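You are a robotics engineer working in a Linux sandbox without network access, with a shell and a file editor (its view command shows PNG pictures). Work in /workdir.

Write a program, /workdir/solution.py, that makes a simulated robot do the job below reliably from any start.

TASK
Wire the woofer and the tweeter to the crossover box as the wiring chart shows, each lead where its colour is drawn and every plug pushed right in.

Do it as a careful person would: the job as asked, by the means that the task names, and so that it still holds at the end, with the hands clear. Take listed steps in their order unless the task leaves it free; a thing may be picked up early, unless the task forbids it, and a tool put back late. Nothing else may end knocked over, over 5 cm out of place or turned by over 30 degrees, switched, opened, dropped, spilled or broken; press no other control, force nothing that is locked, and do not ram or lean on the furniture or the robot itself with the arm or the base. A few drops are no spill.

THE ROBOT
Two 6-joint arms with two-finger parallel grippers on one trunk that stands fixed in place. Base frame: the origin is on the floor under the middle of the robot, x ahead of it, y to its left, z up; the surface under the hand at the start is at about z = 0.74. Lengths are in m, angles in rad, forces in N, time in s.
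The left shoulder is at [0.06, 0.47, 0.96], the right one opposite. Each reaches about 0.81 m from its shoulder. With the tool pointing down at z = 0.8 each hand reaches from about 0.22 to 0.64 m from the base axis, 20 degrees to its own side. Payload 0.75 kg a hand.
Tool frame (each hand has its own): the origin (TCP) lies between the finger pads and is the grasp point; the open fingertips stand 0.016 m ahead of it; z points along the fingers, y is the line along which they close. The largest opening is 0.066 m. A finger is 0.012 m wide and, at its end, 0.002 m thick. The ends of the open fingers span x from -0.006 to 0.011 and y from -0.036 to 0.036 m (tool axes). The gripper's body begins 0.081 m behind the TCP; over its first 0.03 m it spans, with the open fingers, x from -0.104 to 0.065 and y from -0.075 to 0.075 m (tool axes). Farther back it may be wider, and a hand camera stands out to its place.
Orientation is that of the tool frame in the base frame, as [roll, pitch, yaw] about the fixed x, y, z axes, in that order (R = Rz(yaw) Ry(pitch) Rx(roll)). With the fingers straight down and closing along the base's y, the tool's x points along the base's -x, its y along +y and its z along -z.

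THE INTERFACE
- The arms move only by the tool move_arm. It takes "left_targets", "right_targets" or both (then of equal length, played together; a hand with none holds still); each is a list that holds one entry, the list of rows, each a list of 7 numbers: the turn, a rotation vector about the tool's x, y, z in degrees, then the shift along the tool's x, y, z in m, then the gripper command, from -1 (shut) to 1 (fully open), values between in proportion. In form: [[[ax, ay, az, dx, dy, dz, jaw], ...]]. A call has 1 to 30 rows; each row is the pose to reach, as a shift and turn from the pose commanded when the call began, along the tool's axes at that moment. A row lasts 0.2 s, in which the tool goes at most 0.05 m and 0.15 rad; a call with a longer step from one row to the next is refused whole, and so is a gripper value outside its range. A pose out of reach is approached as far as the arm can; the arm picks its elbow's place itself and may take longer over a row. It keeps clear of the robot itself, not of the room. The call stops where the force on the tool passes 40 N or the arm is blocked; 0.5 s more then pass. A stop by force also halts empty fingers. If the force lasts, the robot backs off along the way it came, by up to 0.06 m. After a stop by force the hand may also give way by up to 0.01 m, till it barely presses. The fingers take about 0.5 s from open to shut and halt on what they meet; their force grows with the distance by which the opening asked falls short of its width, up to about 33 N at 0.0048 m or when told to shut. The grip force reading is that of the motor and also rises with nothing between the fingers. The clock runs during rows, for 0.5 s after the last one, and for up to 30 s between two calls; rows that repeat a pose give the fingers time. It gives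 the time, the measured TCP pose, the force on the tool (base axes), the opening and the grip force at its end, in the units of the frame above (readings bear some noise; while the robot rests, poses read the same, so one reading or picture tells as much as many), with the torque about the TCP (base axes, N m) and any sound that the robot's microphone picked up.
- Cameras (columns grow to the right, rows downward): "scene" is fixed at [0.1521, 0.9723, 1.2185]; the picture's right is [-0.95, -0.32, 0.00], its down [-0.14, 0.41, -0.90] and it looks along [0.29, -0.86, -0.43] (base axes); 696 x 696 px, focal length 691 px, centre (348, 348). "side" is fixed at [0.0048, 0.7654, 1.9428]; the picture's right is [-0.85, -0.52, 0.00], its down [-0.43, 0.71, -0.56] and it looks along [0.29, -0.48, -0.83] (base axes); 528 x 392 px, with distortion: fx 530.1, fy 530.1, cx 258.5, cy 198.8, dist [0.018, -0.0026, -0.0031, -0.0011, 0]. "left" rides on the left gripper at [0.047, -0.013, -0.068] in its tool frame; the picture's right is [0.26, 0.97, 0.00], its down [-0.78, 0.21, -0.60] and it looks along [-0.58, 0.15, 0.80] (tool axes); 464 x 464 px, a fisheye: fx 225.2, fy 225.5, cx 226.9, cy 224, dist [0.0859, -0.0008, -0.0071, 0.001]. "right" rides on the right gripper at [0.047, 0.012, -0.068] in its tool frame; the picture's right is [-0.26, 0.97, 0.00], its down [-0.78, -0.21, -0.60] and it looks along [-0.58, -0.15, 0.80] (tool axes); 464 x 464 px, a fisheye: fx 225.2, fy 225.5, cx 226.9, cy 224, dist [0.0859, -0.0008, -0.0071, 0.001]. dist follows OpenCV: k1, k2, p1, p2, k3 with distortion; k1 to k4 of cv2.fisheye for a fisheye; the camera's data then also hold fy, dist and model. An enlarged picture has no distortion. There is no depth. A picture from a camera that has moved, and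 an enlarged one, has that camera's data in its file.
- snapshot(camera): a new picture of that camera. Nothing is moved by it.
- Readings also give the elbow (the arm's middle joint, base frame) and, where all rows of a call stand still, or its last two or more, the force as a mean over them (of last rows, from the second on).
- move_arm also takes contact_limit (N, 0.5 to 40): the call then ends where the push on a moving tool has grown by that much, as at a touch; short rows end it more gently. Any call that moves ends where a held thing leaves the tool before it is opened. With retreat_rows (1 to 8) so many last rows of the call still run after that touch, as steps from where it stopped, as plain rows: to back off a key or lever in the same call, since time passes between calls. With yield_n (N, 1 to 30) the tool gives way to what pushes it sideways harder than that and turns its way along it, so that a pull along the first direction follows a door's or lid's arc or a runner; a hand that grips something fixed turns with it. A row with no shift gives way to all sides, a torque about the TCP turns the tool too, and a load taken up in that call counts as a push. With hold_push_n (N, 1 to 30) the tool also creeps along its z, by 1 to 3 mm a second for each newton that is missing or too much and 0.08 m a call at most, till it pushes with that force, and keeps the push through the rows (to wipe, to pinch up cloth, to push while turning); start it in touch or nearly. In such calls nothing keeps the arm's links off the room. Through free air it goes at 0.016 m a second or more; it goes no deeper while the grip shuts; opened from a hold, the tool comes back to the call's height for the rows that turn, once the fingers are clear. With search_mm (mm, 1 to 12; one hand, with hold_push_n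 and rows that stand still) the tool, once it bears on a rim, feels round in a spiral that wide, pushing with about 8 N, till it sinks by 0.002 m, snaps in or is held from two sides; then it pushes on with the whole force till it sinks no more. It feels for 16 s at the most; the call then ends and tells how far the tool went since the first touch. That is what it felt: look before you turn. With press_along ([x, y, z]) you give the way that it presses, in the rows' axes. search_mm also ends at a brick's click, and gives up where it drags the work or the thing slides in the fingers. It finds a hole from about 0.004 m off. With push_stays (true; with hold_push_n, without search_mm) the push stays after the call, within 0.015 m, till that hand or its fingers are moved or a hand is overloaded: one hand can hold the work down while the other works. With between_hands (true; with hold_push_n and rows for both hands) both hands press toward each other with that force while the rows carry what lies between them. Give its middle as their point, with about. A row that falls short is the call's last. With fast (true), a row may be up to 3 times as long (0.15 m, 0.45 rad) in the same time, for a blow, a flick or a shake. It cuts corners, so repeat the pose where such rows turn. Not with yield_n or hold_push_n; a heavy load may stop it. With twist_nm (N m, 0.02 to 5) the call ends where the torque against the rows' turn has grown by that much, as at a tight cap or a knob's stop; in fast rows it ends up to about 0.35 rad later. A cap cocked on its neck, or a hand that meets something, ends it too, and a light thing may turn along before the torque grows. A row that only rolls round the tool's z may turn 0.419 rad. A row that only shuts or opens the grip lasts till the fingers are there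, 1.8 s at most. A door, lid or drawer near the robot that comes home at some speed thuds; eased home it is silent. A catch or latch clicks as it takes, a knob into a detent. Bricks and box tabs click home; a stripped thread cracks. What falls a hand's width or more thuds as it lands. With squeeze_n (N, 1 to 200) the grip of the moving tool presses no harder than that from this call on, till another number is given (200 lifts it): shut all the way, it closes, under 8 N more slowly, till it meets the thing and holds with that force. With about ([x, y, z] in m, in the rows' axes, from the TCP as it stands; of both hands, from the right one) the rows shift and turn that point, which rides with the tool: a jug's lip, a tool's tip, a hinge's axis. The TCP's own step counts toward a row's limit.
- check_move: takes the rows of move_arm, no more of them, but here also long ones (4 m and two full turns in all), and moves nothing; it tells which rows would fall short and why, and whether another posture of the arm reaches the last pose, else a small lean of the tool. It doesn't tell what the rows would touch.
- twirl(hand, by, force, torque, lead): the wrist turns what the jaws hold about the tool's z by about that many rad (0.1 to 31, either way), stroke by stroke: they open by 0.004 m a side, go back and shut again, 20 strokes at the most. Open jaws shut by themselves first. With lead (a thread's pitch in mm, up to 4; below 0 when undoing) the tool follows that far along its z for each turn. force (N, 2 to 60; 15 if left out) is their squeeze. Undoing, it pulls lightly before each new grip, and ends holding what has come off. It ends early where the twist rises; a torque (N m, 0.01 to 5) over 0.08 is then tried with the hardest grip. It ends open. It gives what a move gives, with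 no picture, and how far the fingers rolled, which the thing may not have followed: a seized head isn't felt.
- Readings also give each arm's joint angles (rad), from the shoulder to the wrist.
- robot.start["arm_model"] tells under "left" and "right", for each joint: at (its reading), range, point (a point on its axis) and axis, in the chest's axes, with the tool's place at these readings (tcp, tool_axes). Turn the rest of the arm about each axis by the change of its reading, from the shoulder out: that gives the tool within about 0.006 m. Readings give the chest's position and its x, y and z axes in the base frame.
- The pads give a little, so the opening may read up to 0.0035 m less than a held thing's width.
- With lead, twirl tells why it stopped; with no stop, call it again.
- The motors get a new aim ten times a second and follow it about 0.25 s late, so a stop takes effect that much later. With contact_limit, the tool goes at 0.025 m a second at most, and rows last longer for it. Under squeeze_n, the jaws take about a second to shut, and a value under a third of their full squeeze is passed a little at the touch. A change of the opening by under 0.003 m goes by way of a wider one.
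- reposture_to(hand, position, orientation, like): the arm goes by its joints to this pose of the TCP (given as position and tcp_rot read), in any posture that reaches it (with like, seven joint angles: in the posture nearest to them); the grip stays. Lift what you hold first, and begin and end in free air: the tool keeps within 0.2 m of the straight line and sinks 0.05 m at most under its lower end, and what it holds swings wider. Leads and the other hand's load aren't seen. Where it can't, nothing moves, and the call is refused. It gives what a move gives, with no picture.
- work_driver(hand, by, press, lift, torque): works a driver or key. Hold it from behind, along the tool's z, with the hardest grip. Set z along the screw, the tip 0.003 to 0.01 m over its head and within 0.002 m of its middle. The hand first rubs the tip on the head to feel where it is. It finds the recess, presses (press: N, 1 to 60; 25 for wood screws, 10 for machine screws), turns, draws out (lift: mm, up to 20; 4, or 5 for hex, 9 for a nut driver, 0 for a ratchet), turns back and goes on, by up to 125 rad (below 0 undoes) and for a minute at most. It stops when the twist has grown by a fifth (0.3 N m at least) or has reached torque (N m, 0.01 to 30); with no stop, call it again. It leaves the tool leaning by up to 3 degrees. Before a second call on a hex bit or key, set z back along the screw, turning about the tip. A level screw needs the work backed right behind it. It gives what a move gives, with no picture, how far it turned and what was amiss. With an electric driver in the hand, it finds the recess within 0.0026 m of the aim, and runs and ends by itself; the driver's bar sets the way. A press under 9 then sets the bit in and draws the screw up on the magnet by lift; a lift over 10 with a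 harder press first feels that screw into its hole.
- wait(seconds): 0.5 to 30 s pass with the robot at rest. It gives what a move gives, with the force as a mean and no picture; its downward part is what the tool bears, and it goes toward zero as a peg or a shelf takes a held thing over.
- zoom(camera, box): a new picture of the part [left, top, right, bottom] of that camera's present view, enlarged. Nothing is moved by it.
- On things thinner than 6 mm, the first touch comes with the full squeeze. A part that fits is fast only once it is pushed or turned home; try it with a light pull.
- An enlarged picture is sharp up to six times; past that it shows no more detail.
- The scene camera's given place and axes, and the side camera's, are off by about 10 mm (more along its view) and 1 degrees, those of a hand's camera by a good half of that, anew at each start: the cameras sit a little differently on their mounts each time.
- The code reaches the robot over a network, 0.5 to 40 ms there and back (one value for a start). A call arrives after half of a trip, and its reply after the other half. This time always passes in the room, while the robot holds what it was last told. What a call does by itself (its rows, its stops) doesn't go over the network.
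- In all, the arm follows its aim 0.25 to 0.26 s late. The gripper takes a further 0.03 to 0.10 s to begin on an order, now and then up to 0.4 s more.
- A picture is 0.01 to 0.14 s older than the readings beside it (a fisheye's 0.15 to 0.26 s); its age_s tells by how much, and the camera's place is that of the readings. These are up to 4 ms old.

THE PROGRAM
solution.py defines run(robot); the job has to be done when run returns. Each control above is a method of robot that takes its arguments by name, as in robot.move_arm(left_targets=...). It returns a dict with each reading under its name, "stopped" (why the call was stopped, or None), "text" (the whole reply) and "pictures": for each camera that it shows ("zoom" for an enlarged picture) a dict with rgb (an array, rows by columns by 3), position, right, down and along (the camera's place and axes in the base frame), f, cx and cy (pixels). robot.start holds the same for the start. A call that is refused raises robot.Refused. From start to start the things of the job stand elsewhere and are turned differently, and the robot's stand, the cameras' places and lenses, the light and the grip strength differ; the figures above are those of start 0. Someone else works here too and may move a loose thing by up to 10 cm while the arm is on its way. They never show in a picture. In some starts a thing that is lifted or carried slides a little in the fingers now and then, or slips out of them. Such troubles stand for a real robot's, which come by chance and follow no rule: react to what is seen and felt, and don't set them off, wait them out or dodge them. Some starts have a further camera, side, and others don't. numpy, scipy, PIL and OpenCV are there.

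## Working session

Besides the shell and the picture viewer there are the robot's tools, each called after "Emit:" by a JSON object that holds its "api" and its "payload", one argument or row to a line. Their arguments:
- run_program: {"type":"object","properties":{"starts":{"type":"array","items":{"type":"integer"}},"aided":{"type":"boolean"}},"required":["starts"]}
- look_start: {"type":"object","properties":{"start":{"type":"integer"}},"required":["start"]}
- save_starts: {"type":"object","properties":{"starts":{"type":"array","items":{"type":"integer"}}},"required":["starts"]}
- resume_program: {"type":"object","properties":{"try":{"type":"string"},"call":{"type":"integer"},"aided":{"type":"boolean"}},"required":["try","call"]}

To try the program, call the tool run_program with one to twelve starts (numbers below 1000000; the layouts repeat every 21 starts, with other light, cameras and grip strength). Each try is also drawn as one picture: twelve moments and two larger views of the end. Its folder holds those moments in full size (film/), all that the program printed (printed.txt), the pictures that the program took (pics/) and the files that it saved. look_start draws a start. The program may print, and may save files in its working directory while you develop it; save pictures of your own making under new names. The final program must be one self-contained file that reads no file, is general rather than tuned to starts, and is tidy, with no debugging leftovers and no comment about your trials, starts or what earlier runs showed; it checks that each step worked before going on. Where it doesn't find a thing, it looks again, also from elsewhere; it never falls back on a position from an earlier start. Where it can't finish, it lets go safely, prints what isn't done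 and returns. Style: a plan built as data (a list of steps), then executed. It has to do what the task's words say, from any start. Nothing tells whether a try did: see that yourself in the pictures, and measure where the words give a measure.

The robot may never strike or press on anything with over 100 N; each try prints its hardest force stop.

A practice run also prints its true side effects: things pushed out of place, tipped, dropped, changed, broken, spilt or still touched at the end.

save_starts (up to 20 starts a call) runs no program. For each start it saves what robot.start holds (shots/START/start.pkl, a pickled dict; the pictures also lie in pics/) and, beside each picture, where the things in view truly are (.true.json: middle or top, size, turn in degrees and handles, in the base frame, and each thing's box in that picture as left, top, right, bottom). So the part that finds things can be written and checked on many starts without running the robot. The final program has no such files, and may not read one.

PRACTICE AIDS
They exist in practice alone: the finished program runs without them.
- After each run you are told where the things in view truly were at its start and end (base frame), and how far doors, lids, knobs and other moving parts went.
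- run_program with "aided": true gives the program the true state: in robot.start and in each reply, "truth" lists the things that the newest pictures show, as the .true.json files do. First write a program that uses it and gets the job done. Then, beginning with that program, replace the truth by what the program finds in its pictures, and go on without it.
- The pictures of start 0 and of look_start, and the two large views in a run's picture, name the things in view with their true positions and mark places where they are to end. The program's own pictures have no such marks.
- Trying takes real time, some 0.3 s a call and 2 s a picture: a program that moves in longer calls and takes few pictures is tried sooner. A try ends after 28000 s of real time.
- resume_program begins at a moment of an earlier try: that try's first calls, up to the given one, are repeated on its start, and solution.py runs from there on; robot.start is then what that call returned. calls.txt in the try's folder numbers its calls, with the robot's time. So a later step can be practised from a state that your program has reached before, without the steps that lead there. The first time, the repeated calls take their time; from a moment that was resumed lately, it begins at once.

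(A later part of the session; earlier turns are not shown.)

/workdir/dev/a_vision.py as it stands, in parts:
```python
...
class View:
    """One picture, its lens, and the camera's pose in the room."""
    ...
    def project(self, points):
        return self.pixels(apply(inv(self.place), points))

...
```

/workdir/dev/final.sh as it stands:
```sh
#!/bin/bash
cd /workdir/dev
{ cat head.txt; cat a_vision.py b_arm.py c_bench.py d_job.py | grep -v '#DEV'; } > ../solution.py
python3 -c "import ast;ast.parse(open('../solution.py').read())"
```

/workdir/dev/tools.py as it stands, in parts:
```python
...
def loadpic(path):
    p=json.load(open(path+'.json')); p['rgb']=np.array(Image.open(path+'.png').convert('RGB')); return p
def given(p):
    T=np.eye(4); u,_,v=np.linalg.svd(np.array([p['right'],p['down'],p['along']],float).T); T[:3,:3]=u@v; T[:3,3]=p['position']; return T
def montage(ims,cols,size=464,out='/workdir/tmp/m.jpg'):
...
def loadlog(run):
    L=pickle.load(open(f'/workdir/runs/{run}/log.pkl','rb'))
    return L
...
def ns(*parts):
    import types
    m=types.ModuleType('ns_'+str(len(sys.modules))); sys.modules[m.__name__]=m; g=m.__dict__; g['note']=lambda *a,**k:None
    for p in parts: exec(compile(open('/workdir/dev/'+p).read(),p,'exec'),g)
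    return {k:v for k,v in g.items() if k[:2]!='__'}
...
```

```bash
cd /workdir/dev; for d in ../runs/0*; do n=${d##*start}; if [ $((n % 21)) -eq 12 ]; then echo -n "$(basename $d): "; grep -v "^slide\|^drop" $d/printed.txt | cut -c1-70 | tr '\n' '|'; echo; fi; done; python3 tl.py 036_start474 | grep "t=" | head -20 | tr '\n' ';'; python3 - <<'EOF'
from tools import *
L=loadlog('035_start453')
print([e['call'] for e in L if e['kind']=='look' and 30<e['call']<260])
EOF
python3 - <<'EOF'
from PIL import Image
im=Image.open('/workdir/runs/035_start453/pics/000_right.png'); print(im.size)
EOF
python3 show.py 035_start453 36:100 4 400
```

```text
016_start33: All eight plugs are right in.|
018_start54: All eight plugs are right in.|
019_start54: All eight plugs are right in.|
025_start117: belief [1, 2] [  5. -92.   0.] 0|the red plug in LOW +: a lead pulls at the red plug|the red plug in LOW +: the left arm fell short|letting go: the left arm fell short|the red plug in woofer +: a lead pulls at the red plug|the yellow plug in HIGH +: a lead pulls at the yellow plug|belief [0] [-21. -67.   0.] -6|belief [1, 2] [  2. -18.   0.] 4|belief [3] [ 3. 40.  0.] 5|a look at tweeter: the socket tweeter + is not in sight|a look at tweeter: the socket tweeter + is not in sight|a look at woofer: the socket woofer + is not in sight|a look at woofer: the socket woofer + is not in sight|All eight plugs are right in.|
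026_start138: the blue plug in HIGH -: the fingers do not get round the blue plug|All eight plugs are right in.|
028_start201: the black plug in woofer -: the held thing left the tool|the black plug in LOW -: the held thing left the tool|the blue plug in HIGH -: the fingers do not get round the blue plug|the blue plug in HIGH -: the held thing left the tool|All eight plugs are right in.|
029_start1020: the blue plug in HIGH -: the fingers do not get round the blue plug|All eight plugs are right in.|
030_start222: the red plug in LOW +: another lead has got between the fingers with t|All eight plugs are right in.|
031_start306: the red plug in LOW +: another lead has got between the fingers with t|the red plug in LOW +: another lead has got between the fingers with t|letting go: the left hand bears on something|the black plug in LOW -: another lead has got between the fingers with|All eight plugs are right in.|
032_start411: All eight plugs are right in.|
035_start453: the blue plug in HIGH -: the fingers do not get round the blue plug|the blue plug in HIGH -: a lead pulls at the blue plug|the blue plug in HIGH -: the right arm stopped in row 1 (right hand): |the blue plug in HIGH -: a lead pulls at the blue plug|All eight plugs are right in.|
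036_start474: the red plug in LOW +: the held thing left the tool|the yellow plug in HIGH +: the held thing left the tool|the yellow plug in tweeter -: the held thing left the tool|All eight plugs are right in.|
0 t=0 the hand cameras;4 t=7 the boxes;33 t=47 the chart;36 t=56 the leads;46 t=81 the black plug in LOW -;95 t=140 the plug for woofer - out of the way;97 t=142 the red plug in LOW +;121 t=172 the red plug in LOW +;173 t=227 the black plug in woofer -;223 t=281 the red plug in woofer +;271 t=332 the yellow plug in HIGH +;308 t=376 the yellow plug in HIGH +;358 t=428 the blue plug in tweeter +;407 t=479 the yellow plug in tweeter -;440 t=512 the yellow plug in tweeter -;494 t=566 the blue plug in HIGH -;542 t=616 a look at tweeter;544 t=618 a look at HIGH;546 t=621 a look at LOW;549 t=630 a look at woofer;[33, 36, 39, 41, 43, 46, 49, 53, 56, 63, 72, 74, 95, 97, 99, 103, 106, 112, 124, 126, 148, 150, 154, 157, 164, 175, 177, 198, 200, 202, 206, 209, 215, 224, 226, 246, 249, 251, 255, 258]
(464, 464)
14 pictures
```

View /workdir/tmp/m.jpg

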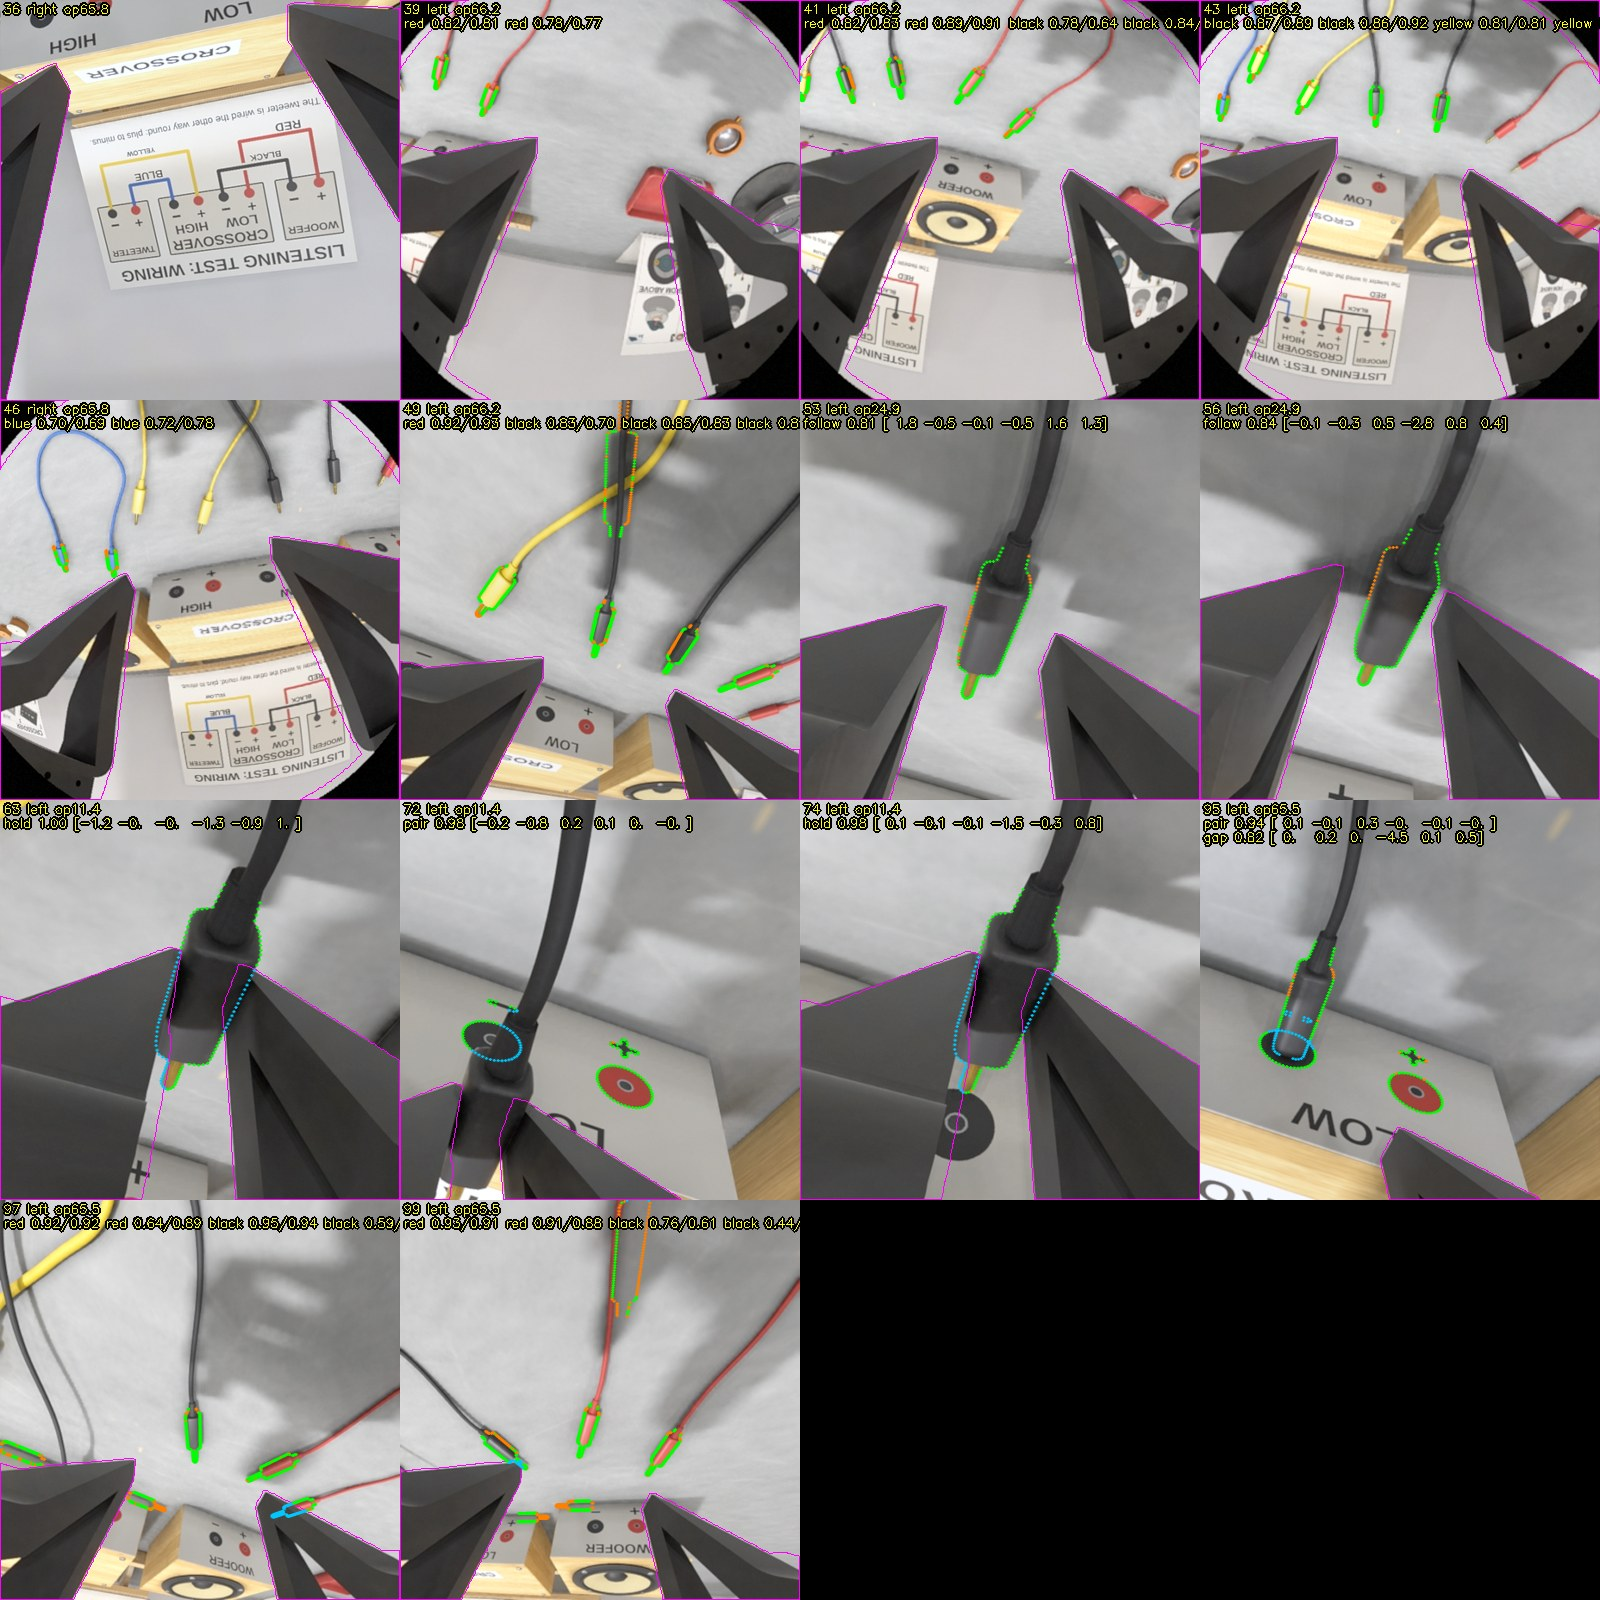

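```bash
cd /workdir/dev; ls ../runs/035_start453/pics | head -8; ls ../runs/036_start474/pics | head -8;  ls ../runs/032_start411/pics | head -8; python3 - <<'EOF'
from tools import *
g=ns('a_vision.py'); globals().update(g)
ims=[]
for run in ('035_start453','036_start474','032_start411'):
    for cam in ('right','left','side','scene'):
        f=f'/workdir/runs/{run}/pics/000_{cam}'
        if not os.path.exists(f+'.png'): continue
        p=loadpic(f); v=View(p,given(p))
        c=v.project(np.array([0.22,0.01,0.745])); r=int(max(30,np.linalg.norm(v.project(np.array([0.34,0.01,0.745]))-c)))
        im=cv2.getRectSubPix(p['rgb'],(2*r,2*r),tuple(c.astype(float)))
        if cam in('right','side'): ims.append(im)
montage(ims,3,500)
for run in ('016_start33','018_start54','026_start138','030_start222','031_start306','032_start411','035_start453'):
    try:
        L=loadlog(run); t=[e for e in L if e.get('truth')][-1]['truth']
        print(run,[(x['name'][:3],np.round(x['centre'],3).tolist()) for x in t if 'lead' in x['name']])
    except Exception as ex: print(run,ex)
EOF
```

```text
000_left.json
000_left.png
000_right.json
000_right.png
000_scene.json
000_scene.png
000_side.json
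000_side.png
000_left.json
000_left.png
000_right.json
000_right.png
000_scene.json
000_scene.png
000_side.json
000_side.png
000_left.json
000_left.png
000_right.json
000_right.png
000_scene.json
000_scene.png
000_side.json
000_side.png
016_start33 [('red', [0.347, 0.162, 0.76]), ('bla', [0.383, 0.064, 0.773]), ('yel', [0.373, -0.152, 0.782]), ('blu', [0.349, -0.178, 0.759])]
018_start54 [('red', [0.352, 0.157, 0.76]), ('bla', [0.384, 0.064, 0.772]), ('yel', [0.38, -0.149, 0.779]), ('blu', [0.356, -0.18, 0.757])]
026_start138 [('red', [0.347, 0.161, 0.76]), ('bla', [0.379, 0.065, 0.773]), ('yel', [0.376, -0.147, 0.781]), ('blu', [0.351, -0.182, 0.757])]
030_start222 [('red', [0.347, 0.163, 0.762]), ('bla', [0.387, 0.064, 0.776]), ('yel', [0.375, -0.152, 0.786]), ('blu', [0.349, -0.18, 0.757])]
031_start306 [('red', [0.396, 0.111, 0.784]), ('bla', [0.392, 0.071, 0.78]), ('yel', [0.405, -0.132, 0.78]), ('blu', [0.348, -0.178, 0.759])]
032_start411 [('red', [0.349, 0.162, 0.76]), ('bla', [0.347, 0.104, 0.759]), ('yel', [0.362, -0.169, 0.765]), ('blu', [0.349, -0.176, 0.759])]
035_start453 [('red', [0.347, 0.161, 0.759]), ('bla', [0.385, 0.061, 0.773]), ('yel', [0.374, -0.151, 0.766]), ('blu', [0.375, -0.18, 0.769])]
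```

View /workdir/tmp/m.jpg

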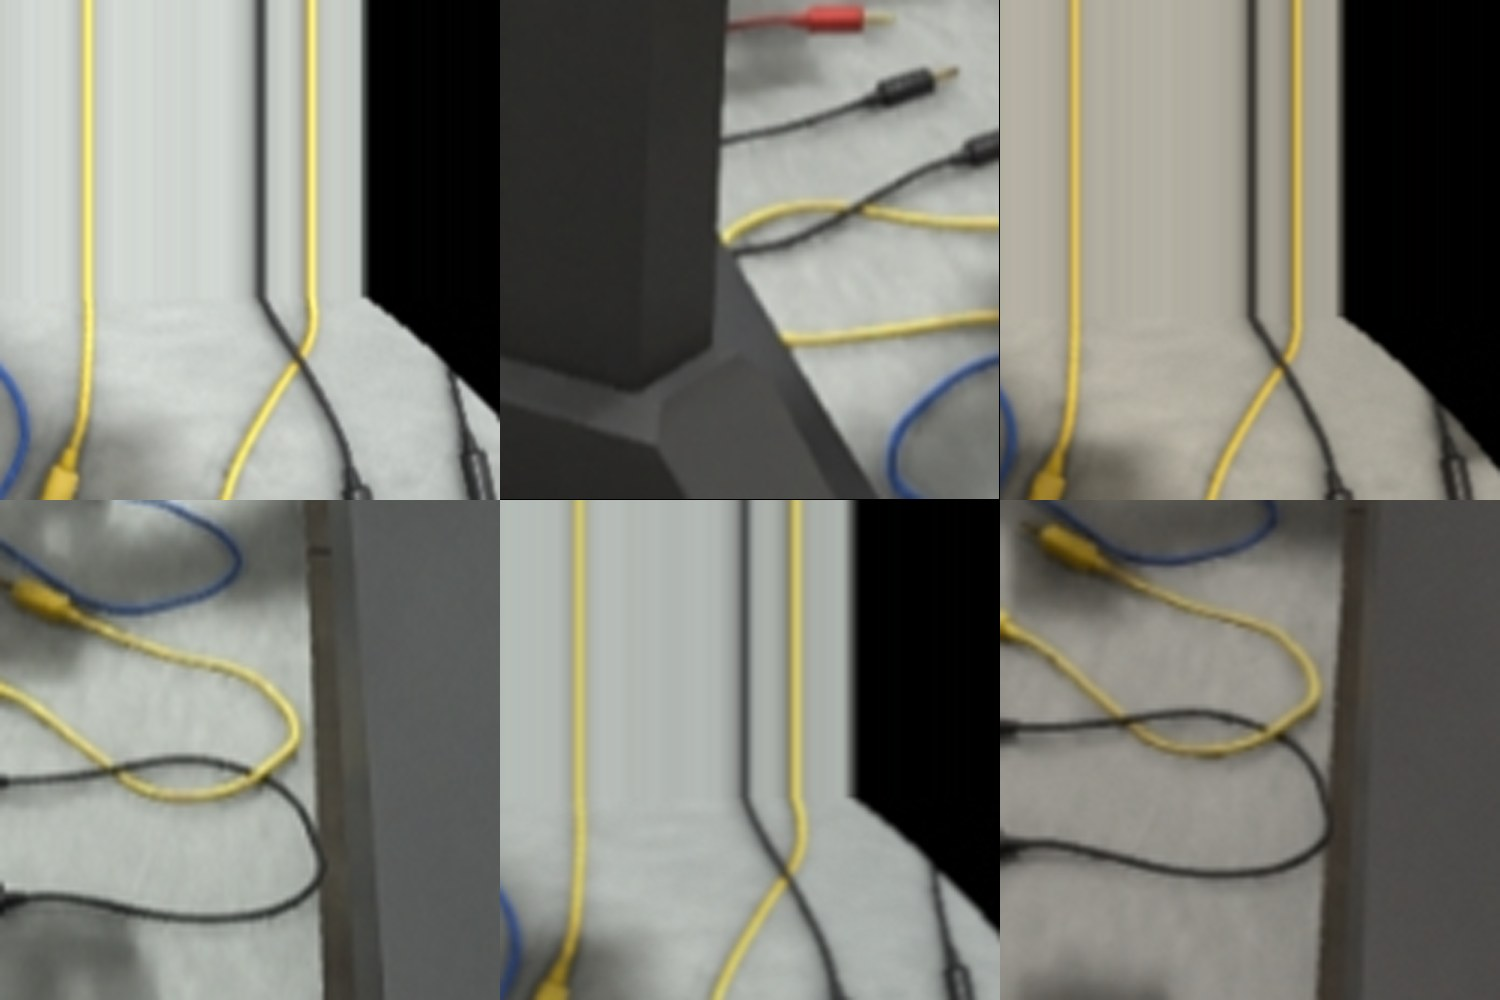

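```bash
cd /workdir/dev && ./final.sh && python3 lint.py && cp ../solution.py old/036/solution_final.py; awk 'length>120' ../solution.py | wc -l
```

```text
unused top run
def run
False
0
```

Emit:
{"api": "run_program", "payload": {
  "starts": [1125,1126,1127,1128,1129,1130,1131,1132,1133,1134,1135,1136],
  "aided": false
}}

```text
start 1125: the program ran to its end; ended at 586 s after 506 calls; force stops 0; side effects: none; picture: runs/037_start1125/film.png
truly, at the start (base frame, m): red test lead middle [0.257, 0.286, 0.743]; red plug middle [0.371, 0.278, 0.746], turned -114.0 degrees; red plug middle [0.338, 0.205, 0.746], turned -114.0 degrees; black test lead middle [0.246, 0.054, 0.744]; black plug middle [0.343, 0.114, 0.746], turned -78.0 degrees; black plug middle [0.359, 0.037, 0.746], turned -79.0 degrees; yellow test lead middle [0.256, -0.032, 0.744]; yellow plug middle [0.367, -0.051, 0.746], turned -117.0 degrees; yellow plug middle [0.332, -0.12, 0.746], turned -121.0 degrees; blue test lead middle [0.287, -0.18, 0.743]; blue plug middle [0.401, -0.194, 0.746], turned -117.0 degrees; blue plug middle [0.364, -0.265, 0.746], turned -117.0 degrees; woofer test box middle [0.523, 0.225, 0.784], turned -93.0 degrees; crossover box middle [0.534, -0.027, 0.782], turned -93.0 degrees; tweeter test box middle [0.547, -0.264, 0.784], turned -90.0 degrees
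truly, at the end (base frame, m): red test lead middle [0.347, 0.161, 0.76]; red plug middle [0.438, 0.255, 0.78], turned -92.0 degrees; red plug middle [0.453, 0.067, 0.78], turned -93.0 degrees; black test lead middle [0.379, 0.065, 0.773]; black plug middle [0.436, 0.203, 0.78], turned -92.0 degrees; black plug middle [0.45, 0.015, 0.78], turned -93.0 degrees; yellow test lead middle [0.374, -0.148, 0.783]; yellow plug middle [0.446, -0.06, 0.78], turned -94.0 degrees; yellow plug middle [0.46, -0.289, 0.78], turned -91.0 degrees; blue test lead middle [0.35, -0.18, 0.758]; blue plug middle [0.443, -0.112, 0.78], turned -94.0 degrees; blue plug middle [0.461, -0.238, 0.78], turned -90.0 degrees; thumb nut middle [0.31, -0.585, 0.747], turned -90.0 degrees; grey coil middle [0.39, -0.575, 0.749], turned -65.0 degrees; new diaphragm middle [0.335, 0.605, 0.748], turned -98.0 degrees; cream coil middle [0.485, -0.555, 0.753], turned -105.0 degrees
the blue plug in HIGH -: a lead pulls at the blue plug
All eight plugs are right in.

start 1126: the program ran to its end; ended at 597 s after 524 calls; force stops 0; side effects: none; picture: runs/037_start1126/film.png
truly, at the start (base frame, m): red test lead middle [0.283, 0.229, 0.743]; red plug middle [0.377, 0.295, 0.746], turned -75.0 degrees; red plug middle [0.397, 0.218, 0.746], turned -75.0 degrees; black test lead middle [0.324, 0.027, 0.744]; black plug middle [0.397, 0.115, 0.746], turned -58.0 degrees; black plug middle [0.431, 0.056, 0.746], turned -55.0 degrees; yellow test lead middle [0.341, -0.081, 0.744]; yellow plug middle [0.435, -0.023, 0.746], turned -82.0 degrees; yellow plug middle [0.458, -0.098, 0.746], turned -78.0 degrees; blue test lead middle [0.255, -0.135, 0.742]; blue plug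 middle [0.357, -0.08, 0.746], turned -78.0 degrees; blue plug middle [0.367, -0.158, 0.746], turned -82.0 degrees; tweeter test box middle [0.575, -0.218, 0.784], turned -90.0 degrees; crossover box middle [0.588, 0.024, 0.782], turned -87.0 degrees; woofer test box middle [0.59, 0.289, 0.784], turned -83.0 degrees
truly, at the end (base frame, m): red test lead middle [0.402, 0.202, 0.759]; red plug middle [0.501, 0.304, 0.78], turned -83.0 degrees; red plug middle [0.497, 0.109, 0.78], turned -87.0 degrees; black test lead middle [0.411, 0.142, 0.757]; black plug middle [0.508, 0.252, 0.78], turned -82.0 degrees; black plug middle [0.5, 0.057, 0.78], turned -87.0 degrees; yellow test lead middle [0.404, -0.132, 0.761]; yellow plug middle [0.505, -0.019, 0.78], turned -86.0 degrees; yellow plug middle [0.489, -0.245, 0.78], turned -90.0 degrees; blue test lead middle [0.394, -0.131, 0.76]; blue plug middle [0.508, -0.071, 0.78], turned -87.0 degrees; blue plug middle [0.489, -0.193, 0.78], turned -90.0 degrees; thumb nut middle [0.36, -0.535, 0.747], turned -90.0 degrees; grey coil middle [0.44, -0.525, 0.749], turned -65.0 degrees; thumb nut middle [0.39, -0.61, 0.747], turned -90.0 degrees; thumb nut middle [0.46, -0.61, 0.747], turned -90.0 degrees
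the black plug in LOW -: the black plug is not where it lay
All eight plugs are right in.

start 1127: the program ran to its end; ended at 602 s after 515 calls; force stops 0; side effects: none; picture: runs/037_start1127/film.png
truly, at the start (base frame, m): red test lead middle [0.32, 0.371, 0.743]; red plug middle [0.435, 0.377, 0.746], turned -107.0 degrees; red plug middle [0.411, 0.301, 0.746], turned -107.0 degrees; black test lead middle [0.361, 0.194, 0.743]; black plug middle [0.468, 0.236, 0.746], turned -89.0 degrees; black plug middle [0.469, 0.156, 0.746], turned -89.0 degrees; yellow test lead middle [0.333, -0.011, 0.743]; yellow plug middle [0.428, 0.056, 0.746], turned -75.0 degrees; yellow plug middle [0.447, -0.024, 0.746], turned -75.0 degrees; blue test lead middle [0.339, -0.076, 0.744]; blue plug middle [0.454, -0.087, 0.746], turned -115.0 degrees; blue plug middle [0.419, -0.159, 0.746], turned -116.0 degrees; tweeter test box middle [0.636, -0.172, 0.784], turned -97.0 degrees; crossover box middle [0.65, 0.091, 0.782], turned -90.0 degrees; woofer test box middle [0.65, 0.335, 0.784], turned -90.0 degrees
truly, at the end (base frame, m): red test lead middle [0.465, 0.272, 0.759]; red plug middle [0.564, 0.361, 0.78], turned -90.0 degrees; red plug middle [0.564, 0.181, 0.78], turned -90.0 degrees; black test lead middle [0.463, 0.221, 0.763]; black plug middle [0.564, 0.309, 0.78], turned -90.0 degrees; black plug middle [0.564, 0.129, 0.78], turned -90.0 degrees; yellow test lead middle [0.465, -0.061, 0.765]; yellow plug middle [0.564, 0.053, 0.78], turned -90.0 degrees; yellow plug middle [0.548, -0.188, 0.78], turned -97.0 degrees; blue test lead middle [0.456, -0.058, 0.759]; blue plug middle [0.564, 0.001, 0.78], turned -90.0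 degrees; blue plug middle [0.554, -0.137, 0.78], turned -97.0 degrees; thumb nut middle [0.41, -0.485, 0.747], turned -90.0 degrees; thumb nut middle [0.44, -0.56, 0.747], turned -90.0 degrees; grey coil middle [0.49, -0.475, 0.749], turned -65.0 degrees; thumb nut middle [0.51, -0.56, 0.747], turned -90.0 degrees
All eight plugs are right in.

start 1128: the program ran to its end; ended at 584 s after 507 calls; force stops 0; side effects: none; picture: runs/037_start1128/film.png
truly, at the start (base frame, m): red test lead middle [0.314, 0.176, 0.743]; red plug middle [0.406, 0.245, 0.746], turned -74.0 degrees; red plug middle [0.429, 0.168, 0.746], turned -74.0 degrees; black test lead middle [0.292, -0.039, 0.744]; black plug middle [0.38, 0.038, 0.746], turned -68.0 degrees; black plug middle [0.405, -0.039, 0.746], turned -70.0 degrees; yellow test lead middle [0.328, -0.123, 0.743]; yellow plug middle [0.443, -0.11, 0.746], turned -104.0 degrees; yellow plug middle [0.423, -0.188, 0.746], turned -104.0 degrees; blue test lead middle [0.332, -0.408, 0.743]; blue plug middle [0.427, -0.343, 0.746], turned -76.0 degrees; blue plug middle [0.446, -0.421, 0.746], turned -76.0 degrees; woofer test box middle [0.58, 0.182, 0.784], turned -90.0 degrees; crossover box middle [0.588, -0.054, 0.782], turned -87.0 degrees; tweeter test box middle [0.582, -0.321, 0.784], turned -95.0 degrees
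truly, at the end (base frame, m): red test lead middle [0.395, 0.117, 0.762]; red plug middle [0.494, 0.208, 0.78], turned -90.0 degrees; red plug middle [0.498, 0.032, 0.78], turned -87.0 degrees; black test lead middle [0.398, 0.067, 0.758]; black plug middle [0.494, 0.156, 0.78], turned -90.0 degrees; black plug middle [0.501, -0.02, 0.78], turned -87.0 degrees; yellow test lead middle [0.409, -0.215, 0.762]; yellow plug middle [0.504, -0.096, 0.78], turned -87.0 degrees; yellow plug middle [0.494, -0.339, 0.78], turned -95.0 degrees; blue test lead middle [0.4, -0.214, 0.76]; blue plug middle [0.507, -0.148, 0.78], turned -87.0 degrees; blue plug middle [0.499, -0.287, 0.78], turned -95.0 degrees; new diaphragm middle [0.385, 0.555, 0.748], turned -98.0 degrees; thumb nut middle [0.36, -0.635, 0.747], turned -90.0 degrees; grey coil middle [0.44, -0.625, 0.749], turned -65.0 degrees; reject tray middle [0.525, 0.535, 0.752], turned -90.0 degrees
All eight plugs are right in.

start 1129: the program ran to its end; ended at 564 s after 480 calls; force stops 0; side effects: none; picture: runs/037_start1129/film.png
truly, at the start (base frame, m): red test lead middle [0.309, 0.138, 0.743]; red plug middle [0.391, 0.218, 0.746], turned -66.0 degrees; red plug middle [0.423, 0.145, 0.746], turned -66.0 degrees; black test lead middle [0.314, -0.042, 0.743]; black plug middle [0.381, 0.051, 0.746], turned -56.0 degrees; black plug middle [0.426, -0.015, 0.746], turned -56.0 degrees; yellow test lead middle [0.349, -0.208, 0.743]; yellow plug middle [0.452, -0.155, 0.746], turned -83.0 degrees; yellow plug middle [0.461, -0.234, 0.746], turned -83.0 degrees; blue test lead middle [0.324, -0.404, 0.743]; blue plug middle [0.418, -0.338, 0.746], turned -75.0 degrees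; blue plug middle [0.438, -0.415, 0.746], turned -75.0 degrees; woofer test box middle [0.576, 0.177, 0.784], turned -92.0 degrees; tweeter test box middle [0.584, -0.315, 0.784], turned -89.0 degrees; crossover box middle [0.585, -0.069, 0.782], turned -94.0 degrees
truly, at the end (base frame, m): red test lead middle [0.399, 0.117, 0.759]; red plug middle [0.491, 0.205, 0.78], turned -92.0 degrees; red plug middle [0.506, 0.027, 0.78], turned -94.0 degrees; black test lead middle [0.395, 0.065, 0.763]; black plug middle [0.489, 0.153, 0.78], turned -91.0 degrees; black plug middle [0.502, -0.025, 0.78], turned -94.0 degrees; yellow test lead middle [0.409, -0.221, 0.763]; yellow plug middle [0.497, -0.1, 0.78], turned -94.0 degrees; yellow plug middle [0.499, -0.343, 0.78], turned -89.0 degrees; blue test lead middle [0.393, -0.221, 0.759]; blue plug middle [0.493, -0.152, 0.78], turned -94.0 degrees; blue plug middle [0.497, -0.291, 0.78], turned -89.0 degrees; new diaphragm middle [0.385, 0.555, 0.748], turned -98.0 degrees; thumb nut middle [0.36, -0.635, 0.747], turned -90.0 degrees; grey coil middle [0.44, -0.625, 0.749], turned -65.0 degrees; reject tray middle [0.525, 0.535, 0.752], turned -90.0 degrees
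All eight plugs are right in.

start 1130: the program ran to its end; ended at 526 s after 472 calls; force stops 0; side effects: none; picture: runs/037_start1130/film.png
truly, at the start (base frame, m): red test lead middle [0.293, 0.222, 0.743]; red plug middle [0.373, 0.304, 0.746], turned -65.0 degrees; red plug middle [0.407, 0.232, 0.746], turned -65.0 degrees; black test lead middle [0.358, 0.101, 0.743]; black plug middle [0.452, 0.166, 0.746], turned -76.0 degrees; black plug middle [0.472, 0.089, 0.746], turned -76.0 degrees; yellow test lead middle [0.317, -0.056, 0.743]; yellow plug middle [0.423, -0.011, 0.746], turned -87.0 degrees; yellow plug middle [0.427, -0.09, 0.746], turned -87.0 degrees; blue test lead middle [0.308, -0.203, 0.743]; blue plug middle [0.422, -0.212, 0.746], turned -115.0 degrees; blue plug middle [0.389, -0.285, 0.746], turned -115.0 degrees; tweeter test box middle [0.584, -0.221, 0.784], turned -90.0 degrees; crossover box middle [0.6, 0.035, 0.782], turned -90.0 degrees; woofer test box middle [0.593, 0.276, 0.784], turned -89.0 degrees
truly, at the end (base frame, m): red test lead middle [0.409, 0.207, 0.763]; red plug middle [0.507, 0.3, 0.78], turned -88.0 degrees; red plug middle [0.514, 0.125, 0.78], turned -90.0 degrees; black test lead middle [0.411, 0.157, 0.759]; black plug middle [0.508, 0.248, 0.78], turned -88.0 degrees; black plug middle [0.514, 0.073, 0.78], turned -90.0 degrees; yellow test lead middle [0.416, -0.121, 0.765]; yellow plug middle [0.514, -0.003, 0.78], turned -90.0 degrees; yellow plug middle [0.498, -0.247, 0.78], turned -90.0 degrees; blue test lead middle [0.402, -0.132, 0.763]; blue plug middle [0.514, -0.055, 0.78], turned -90.0 degrees; blue plug middle [0.498, -0.195, 0.78], turned -90.0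 degrees; thumb nut middle [0.36, -0.535, 0.747], turned -90.0 degrees; grey coil middle [0.44, -0.525, 0.749], turned -65.0 degrees; thumb nut middle [0.39, -0.61, 0.747], turned -90.0 degrees; thumb nut middle [0.46, -0.61, 0.747], turned -90.0 degrees
All eight plugs are right in.

start 1131: the program ran to its end; ended at 549 s after 476 calls; force stops 0; side effects: none; picture: runs/037_start1131/film.png
truly, at the start (base frame, m): red test lead middle [0.272, 0.303, 0.743]; red plug middle [0.352, 0.385, 0.746], turned -65.0 degrees; red plug middle [0.386, 0.313, 0.746], turned -65.0 degrees; black test lead middle [0.314, 0.108, 0.744]; black plug middle [0.403, 0.182, 0.746], turned -70.0 degrees; black plug middle [0.427, 0.104, 0.746], turned -71.0 degrees; yellow test lead middle [0.361, 0.042, 0.743]; yellow plug middle [0.474, 0.02, 0.746], turned -121.0 degrees; yellow plug middle [0.432, -0.048, 0.746], turned -121.0 degrees; blue test lead middle [0.35, -0.216, 0.743]; blue plug middle [0.463, -0.197, 0.746], turned -101.0 degrees; blue plug middle [0.448, -0.275, 0.746], turned -101.0 degrees; tweeter test box middle [0.593, -0.159, 0.784], turned -89.0 degrees; crossover box middle [0.6, 0.085, 0.782], turned -90.0 degrees; woofer test box middle [0.581, 0.32, 0.784], turned -85.0 degrees
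truly, at the end (base frame, m): red test lead middle [0.402, 0.249, 0.761]; red plug middle [0.493, 0.338, 0.78], turned -85.0 degrees; red plug middle [0.514, 0.175, 0.78], turned -90.0 degrees; black test lead middle [0.404, 0.199, 0.759]; black plug middle [0.497, 0.286, 0.78], turned -85.0 degrees; black plug middle [0.514, 0.123, 0.78], turned -90.0 degrees; yellow test lead middle [0.421, -0.069, 0.763]; yellow plug middle [0.514, 0.047, 0.78], turned -90.0 degrees; yellow plug middle [0.51, -0.187, 0.78], turned -89.0 degrees; blue test lead middle [0.407, -0.067, 0.762]; blue plug middle [0.514, -0.005, 0.78], turned -90.0 degrees; blue plug middle [0.509, -0.135, 0.78], turned -89.0 degrees; thumb nut middle [0.36, -0.485, 0.747], turned -90.0 degrees; grey coil middle [0.44, -0.475, 0.749], turned -65.0 degrees; thumb nut middle [0.39, -0.56, 0.747], turned -90.0 degrees; thumb nut middle [0.46, -0.56, 0.747], turned -90.0 degrees
All eight plugs are right in.

start 1132: the program ran to its end; ended at 536 s after 472 calls; force stops 0; side effects: none; picture: runs/037_start1132/film.png
truly, at the start (base frame, m): red test lead middle [0.284, 0.233, 0.743]; red plug middle [0.38, 0.296, 0.746], turned -77.0 degrees; red plug middle [0.397, 0.218, 0.746], turned -77.0 degrees; black test lead middle [0.337, 0.061, 0.743]; black plug middle [0.412, 0.148, 0.746], turned -61.0 degrees; black plug middle [0.45, 0.077, 0.746], turned -61.0 degrees; yellow test lead middle [0.323, -0.089, 0.743]; yellow plug middle [0.427, -0.041, 0.746], turned -86.0 degrees; yellow plug middle [0.433, -0.121, 0.746], turned -86.0 degrees; blue test lead middle [0.309, -0.231, 0.743]; blue plug middle [0.421, -0.257, 0.746], turned -124.0 degrees; blue plug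 middle [0.377, -0.324, 0.746], turned -124.0 degrees; tweeter test box middle [0.584, -0.265, 0.784], turned -103.0 degrees; crossover box middle [0.576, -0.013, 0.782], turned -89.0 degrees
truly, at the end (base frame, m): red test lead middle [0.392, 0.159, 0.763]; red plug middle [0.501, 0.244, 0.78], turned -87.0 degrees; red plug middle [0.488, 0.076, 0.78], turned -89.0 degrees; black test lead middle [0.396, 0.108, 0.759]; black plug middle [0.503, 0.192, 0.78], turned -88.0 degrees; black plug middle [0.489, 0.024, 0.78], turned -89.0 degrees; yellow test lead middle [0.397, -0.156, 0.761]; yellow plug middle [0.491, -0.052, 0.78], turned -89.0 degrees; yellow plug middle [0.494, -0.271, 0.78], turned -103.0 degrees; blue test lead middle [0.394, -0.157, 0.76]; blue plug middle [0.492, -0.104, 0.78], turned -89.0 degrees; blue plug middle [0.506, -0.221, 0.78], turned -103.0 degrees; thumb nut middle [0.36, -0.585, 0.747], turned -90.0 degrees; new diaphragm middle [0.385, 0.605, 0.748], turned -98.0 degrees; grey coil middle [0.44, -0.575, 0.749], turned -65.0 degrees; thumb nut middle [0.39, -0.66, 0.747], turned -90.0 degrees
All eight plugs are right in.

start 1133: the program ran to its end; ended at 576 s after 505 calls; force stops 0; side effects: none; picture: runs/037_start1133/film.png
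truly, at the start (base frame, m): red test lead middle [0.282, 0.198, 0.743]; red plug middle [0.37, 0.272, 0.746], turned -70.0 degrees; red plug middle [0.397, 0.197, 0.746], turned -70.0 degrees; black test lead middle [0.255, 0.024, 0.744]; black plug middle [0.355, 0.081, 0.746], turned -77.0 degrees; black plug middle [0.368, 0.004, 0.746], turned -84.0 degrees; yellow test lead middle [0.251, -0.078, 0.743]; yellow plug middle [0.364, -0.074, 0.746], turned -111.0 degrees; yellow plug middle [0.34, -0.154, 0.746], turned -110.0 degrees; blue test lead middle [0.28, -0.221, 0.743]; blue plug middle [0.392, -0.195, 0.746], turned -97.0 degrees; blue plug middle [0.381, -0.275, 0.746], turned -97.0 degrees; crossover box middle [0.537, -0.022, 0.782], turned -88.0 degrees; woofer test box middle [0.541, 0.237, 0.784], turned -88.0 degrees; tweeter test box middle [0.528, -0.281, 0.784], turned -94.0 degrees
truly, at the end (base frame, m): red test lead middle [0.355, 0.163, 0.759]; red plug middle [0.455, 0.261, 0.78], turned -88.0 degrees; red plug middle [0.449, 0.065, 0.78], turned -88.0 degrees; black test lead middle [0.354, 0.113, 0.765]; black plug middle [0.456, 0.209, 0.78], turned -88.0 degrees; black plug middle [0.45, 0.013, 0.78], turned -88.0 degrees; yellow test lead middle [0.354, -0.178, 0.764]; yellow plug middle [0.453, -0.063, 0.78], turned -88.0 degrees; yellow plug middle [0.44, -0.301, 0.78], turned -94.0 degrees; blue test lead middle [0.346, -0.177, 0.759]; blue plug middle [0.455, -0.115, 0.78], turned -88.0 degrees; blue plug middle [0.444, -0.25, 0.78], turned -94.0 degrees; thumb nut middle [0.31, -0.585, 0.747], turned -90.0 degrees; grey coil middle [0.39, -0.575, 0.749], turned -65.0 degrees; new diaphragm middle [0.335, 0.605, 0.748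], turned -98.0 degrees; cream coil middle [0.485, -0.555, 0.753], turned -105.0 degrees
All eight plugs are right in.

start 1134: the program ran to its end; ended at 496 s after 444 calls; force stops 0; side effects: none; picture: runs/037_start1134/film.png
truly, at the start (base frame, m): red test lead middle [0.345, 0.389, 0.743]; red plug middle [0.413, 0.482, 0.746], turned -56.0 degrees; red plug middle [0.457, 0.415, 0.746], turned -56.0 degrees; black test lead middle [0.321, 0.172, 0.743]; black plug middle [0.385, 0.268, 0.746], turned -54.0 degrees; black plug middle [0.432, 0.203, 0.746], turned -54.0 degrees; yellow test lead middle [0.337, 0.053, 0.743]; yellow plug middle [0.441, 0.102, 0.746], turned -85.0 degrees; yellow plug middle [0.447, 0.022, 0.746], turned -85.0 degrees; blue test lead middle [0.26, -0.128, 0.742]; blue plug middle [0.357, -0.067, 0.746], turned -78.0 degrees; blue plug middle [0.374, -0.145, 0.746], turned -78.0 degrees; tweeter test box middle [0.597, -0.121, 0.784], turned -89.0 degrees; crossover box middle [0.573, 0.136, 0.782], turned -90.0 degrees; woofer test box middle [0.595, 0.369, 0.784], turned -86.0 degrees
truly, at the end (base frame, m): red test lead middle [0.396, 0.309, 0.759]; red plug middle [0.507, 0.389, 0.78], turned -87.0 degrees; red plug middle [0.487, 0.226, 0.78], turned -90.0 degrees; black test lead middle [0.398, 0.259, 0.759]; black plug middle [0.511, 0.337, 0.78], turned -86.0 degrees; black plug middle [0.487, 0.174, 0.78], turned -90.0 degrees; yellow test lead middle [0.413, -0.029, 0.758]; yellow plug middle [0.487, 0.098, 0.78], turned -90.0 degrees; yellow plug middle [0.511, -0.148, 0.78], turned -89.0 degrees; blue test lead middle [0.396, -0.03, 0.759]; blue plug middle [0.487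, 0.046, 0.78], turned -90.0 degrees; blue plug middle [0.511, -0.096, 0.78], turned -89.0 degrees; thumb nut middle [0.36, -0.435, 0.747], turned -90.0 degrees; thumb nut middle [0.39, -0.51, 0.747], turned -90.0 degrees; grey coil middle [0.44, -0.425, 0.749], turned -65.0 degrees; thumb nut middle [0.46, -0.51, 0.747], turned -90.0 degrees
All eight plugs are right in.

start 1135: the program ran to its end; ended at 576 s after 501 calls; force stops 0; side effects: none; picture: runs/037_start1135/film.png
truly, at the start (base frame, m): red test lead middle [0.306, 0.187, 0.743]; red plug middle [0.399, 0.24, 0.746], turned -81.0 degrees; red plug middle [0.427, 0.166, 0.746], turned -85.0 degrees; black test lead middle [0.311, 0.172, 0.744]; black plug middle [0.423, 0.202, 0.746], turned -98.0 degrees; black plug middle [0.413, 0.121, 0.746], turned -95.0 degrees; yellow test lead middle [0.301, -0.121, 0.743]; yellow plug middle [0.391, -0.049, 0.746], turned -72.0 degrees; yellow plug middle [0.416, -0.125, 0.746], turned -72.0 degrees; blue test lead middle [0.283, -0.309, 0.743]; blue plug middle [0.364, -0.227, 0.746], turned -65.0 degrees; blue plug middle [0.397, -0.3, 0.746], turned -65.0 degrees; woofer test box middle [0.548, 0.227, 0.784], turned -92.0 degrees; crossover box middle [0.546, -0.009, 0.782], turned -89.0 degrees; tweeter test box middle [0.532, -0.274, 0.784], turned -94.0 degrees
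truly, at the end (base frame, m): red test lead middle [0.364, 0.15, 0.765]; red plug middle [0.463, 0.256, 0.78], turned -91.0 degrees; red plug middle [0.46, 0.08, 0.78], turned -89.0 degrees; black test lead middle [0.362, 0.121, 0.764]; black plug middle [0.462, 0.204, 0.78], turned -92.0 degrees; black plug middle [0.46, 0.028, 0.78], turned -89.0 degrees; yellow test lead middle [0.363, -0.166, 0.763]; yellow plug middle [0.462, -0.048, 0.78], turned -89.0 degrees; yellow plug middle [0.444, -0.293, 0.78], turned -94.0 degrees; blue test lead middle [0.352, -0.165, 0.759]; blue plug middle [0.462, -0.1, 0.78], turned -89.0 degrees; blue plug middle [0.448, -0.241, 0.78], turned -94.0 degrees; thumb nut middle [0.31, -0.585, 0.747], turned -90.0 degrees; grey coil middle [0.39, -0.575, 0.749], turned -65.0 degrees; new diaphragm middle [0.335, 0.605, 0.748], turned -98.0 degrees; cream coil middle [0.485, -0.555, 0.753], turned -105.0 degrees
the black plug in LOW -: a lead pulls at the black plug
All eight plugs are right in.

start 1136: the program ran to its end; ended at 555 s after 479 calls; force stops 0; side effects: none; picture: runs/037_start1136/film.png
truly, at the start (base frame, m): red test lead middle [0.401, 0.451, 0.743]; red plug middle [0.506, 0.498, 0.746], turned -87.0 degrees; red plug middle [0.511, 0.418, 0.746], turned -87.0 degrees; black test lead middle [0.336, 0.23, 0.743]; black plug middle [0.451, 0.234, 0.746], turned -109.0 degrees; black plug middle [0.425, 0.158, 0.746], turned -109.0 degrees; yellow test lead middle [0.355, 0.094, 0.743]; yellow plug middle [0.47, 0.098, 0.746], turned -109.0 degrees; yellow plug middle [0.444, 0.022, 0.746], turned -109.0 degrees; blue test lead middle [0.379, -0.035, 0.743]; blue plug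 middle [0.49, -0.061, 0.746], turned -124.0 degrees; blue plug middle [0.446, -0.128, 0.746], turned -124.0 degrees; tweeter test box middle [0.644, -0.12, 0.784], turned -94.0 degrees; crossover box middle [0.65, 0.135, 0.782], turned -90.0 degrees
truly, at the end (base frame, m): red test lead middle [0.46, 0.317, 0.76]; red plug middle [0.552, 0.411, 0.78], turned -93.0 degrees; red plug middle [0.564, 0.225, 0.78], turned -90.0 degrees; black test lead middle [0.459, 0.265, 0.759]; black plug middle [0.55, 0.359, 0.78], turned -93.0 degrees; black plug middle [0.564, 0.173, 0.78], turned -90.0 degrees; yellow test lead middle [0.469, -0.018, 0.762]; yellow plug middle [0.564, 0.097, 0.78], turned -90.0 degrees; yellow plug middle [0.557, -0.141, 0.78], turned -94.0 degrees; blue test lead middle [0.457, -0.023, 0.761]; blue plug middle [0.564, 0.045, 0.78], turned -90.0 degrees; blue plug middle [0.56, -0.089, 0.78], turned -94.0 degrees; thumb nut middle [0.41, -0.435, 0.747], turned -90.0 degrees; thumb nut middle [0.44, -0.51, 0.747], turned -90.0 degrees; grey coil middle [0.49, -0.425, 0.749], turned -65.0 degrees; thumb nut middle [0.51, -0.51, 0.747], turned -90.0 degrees
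All eight plugs are right in.
```

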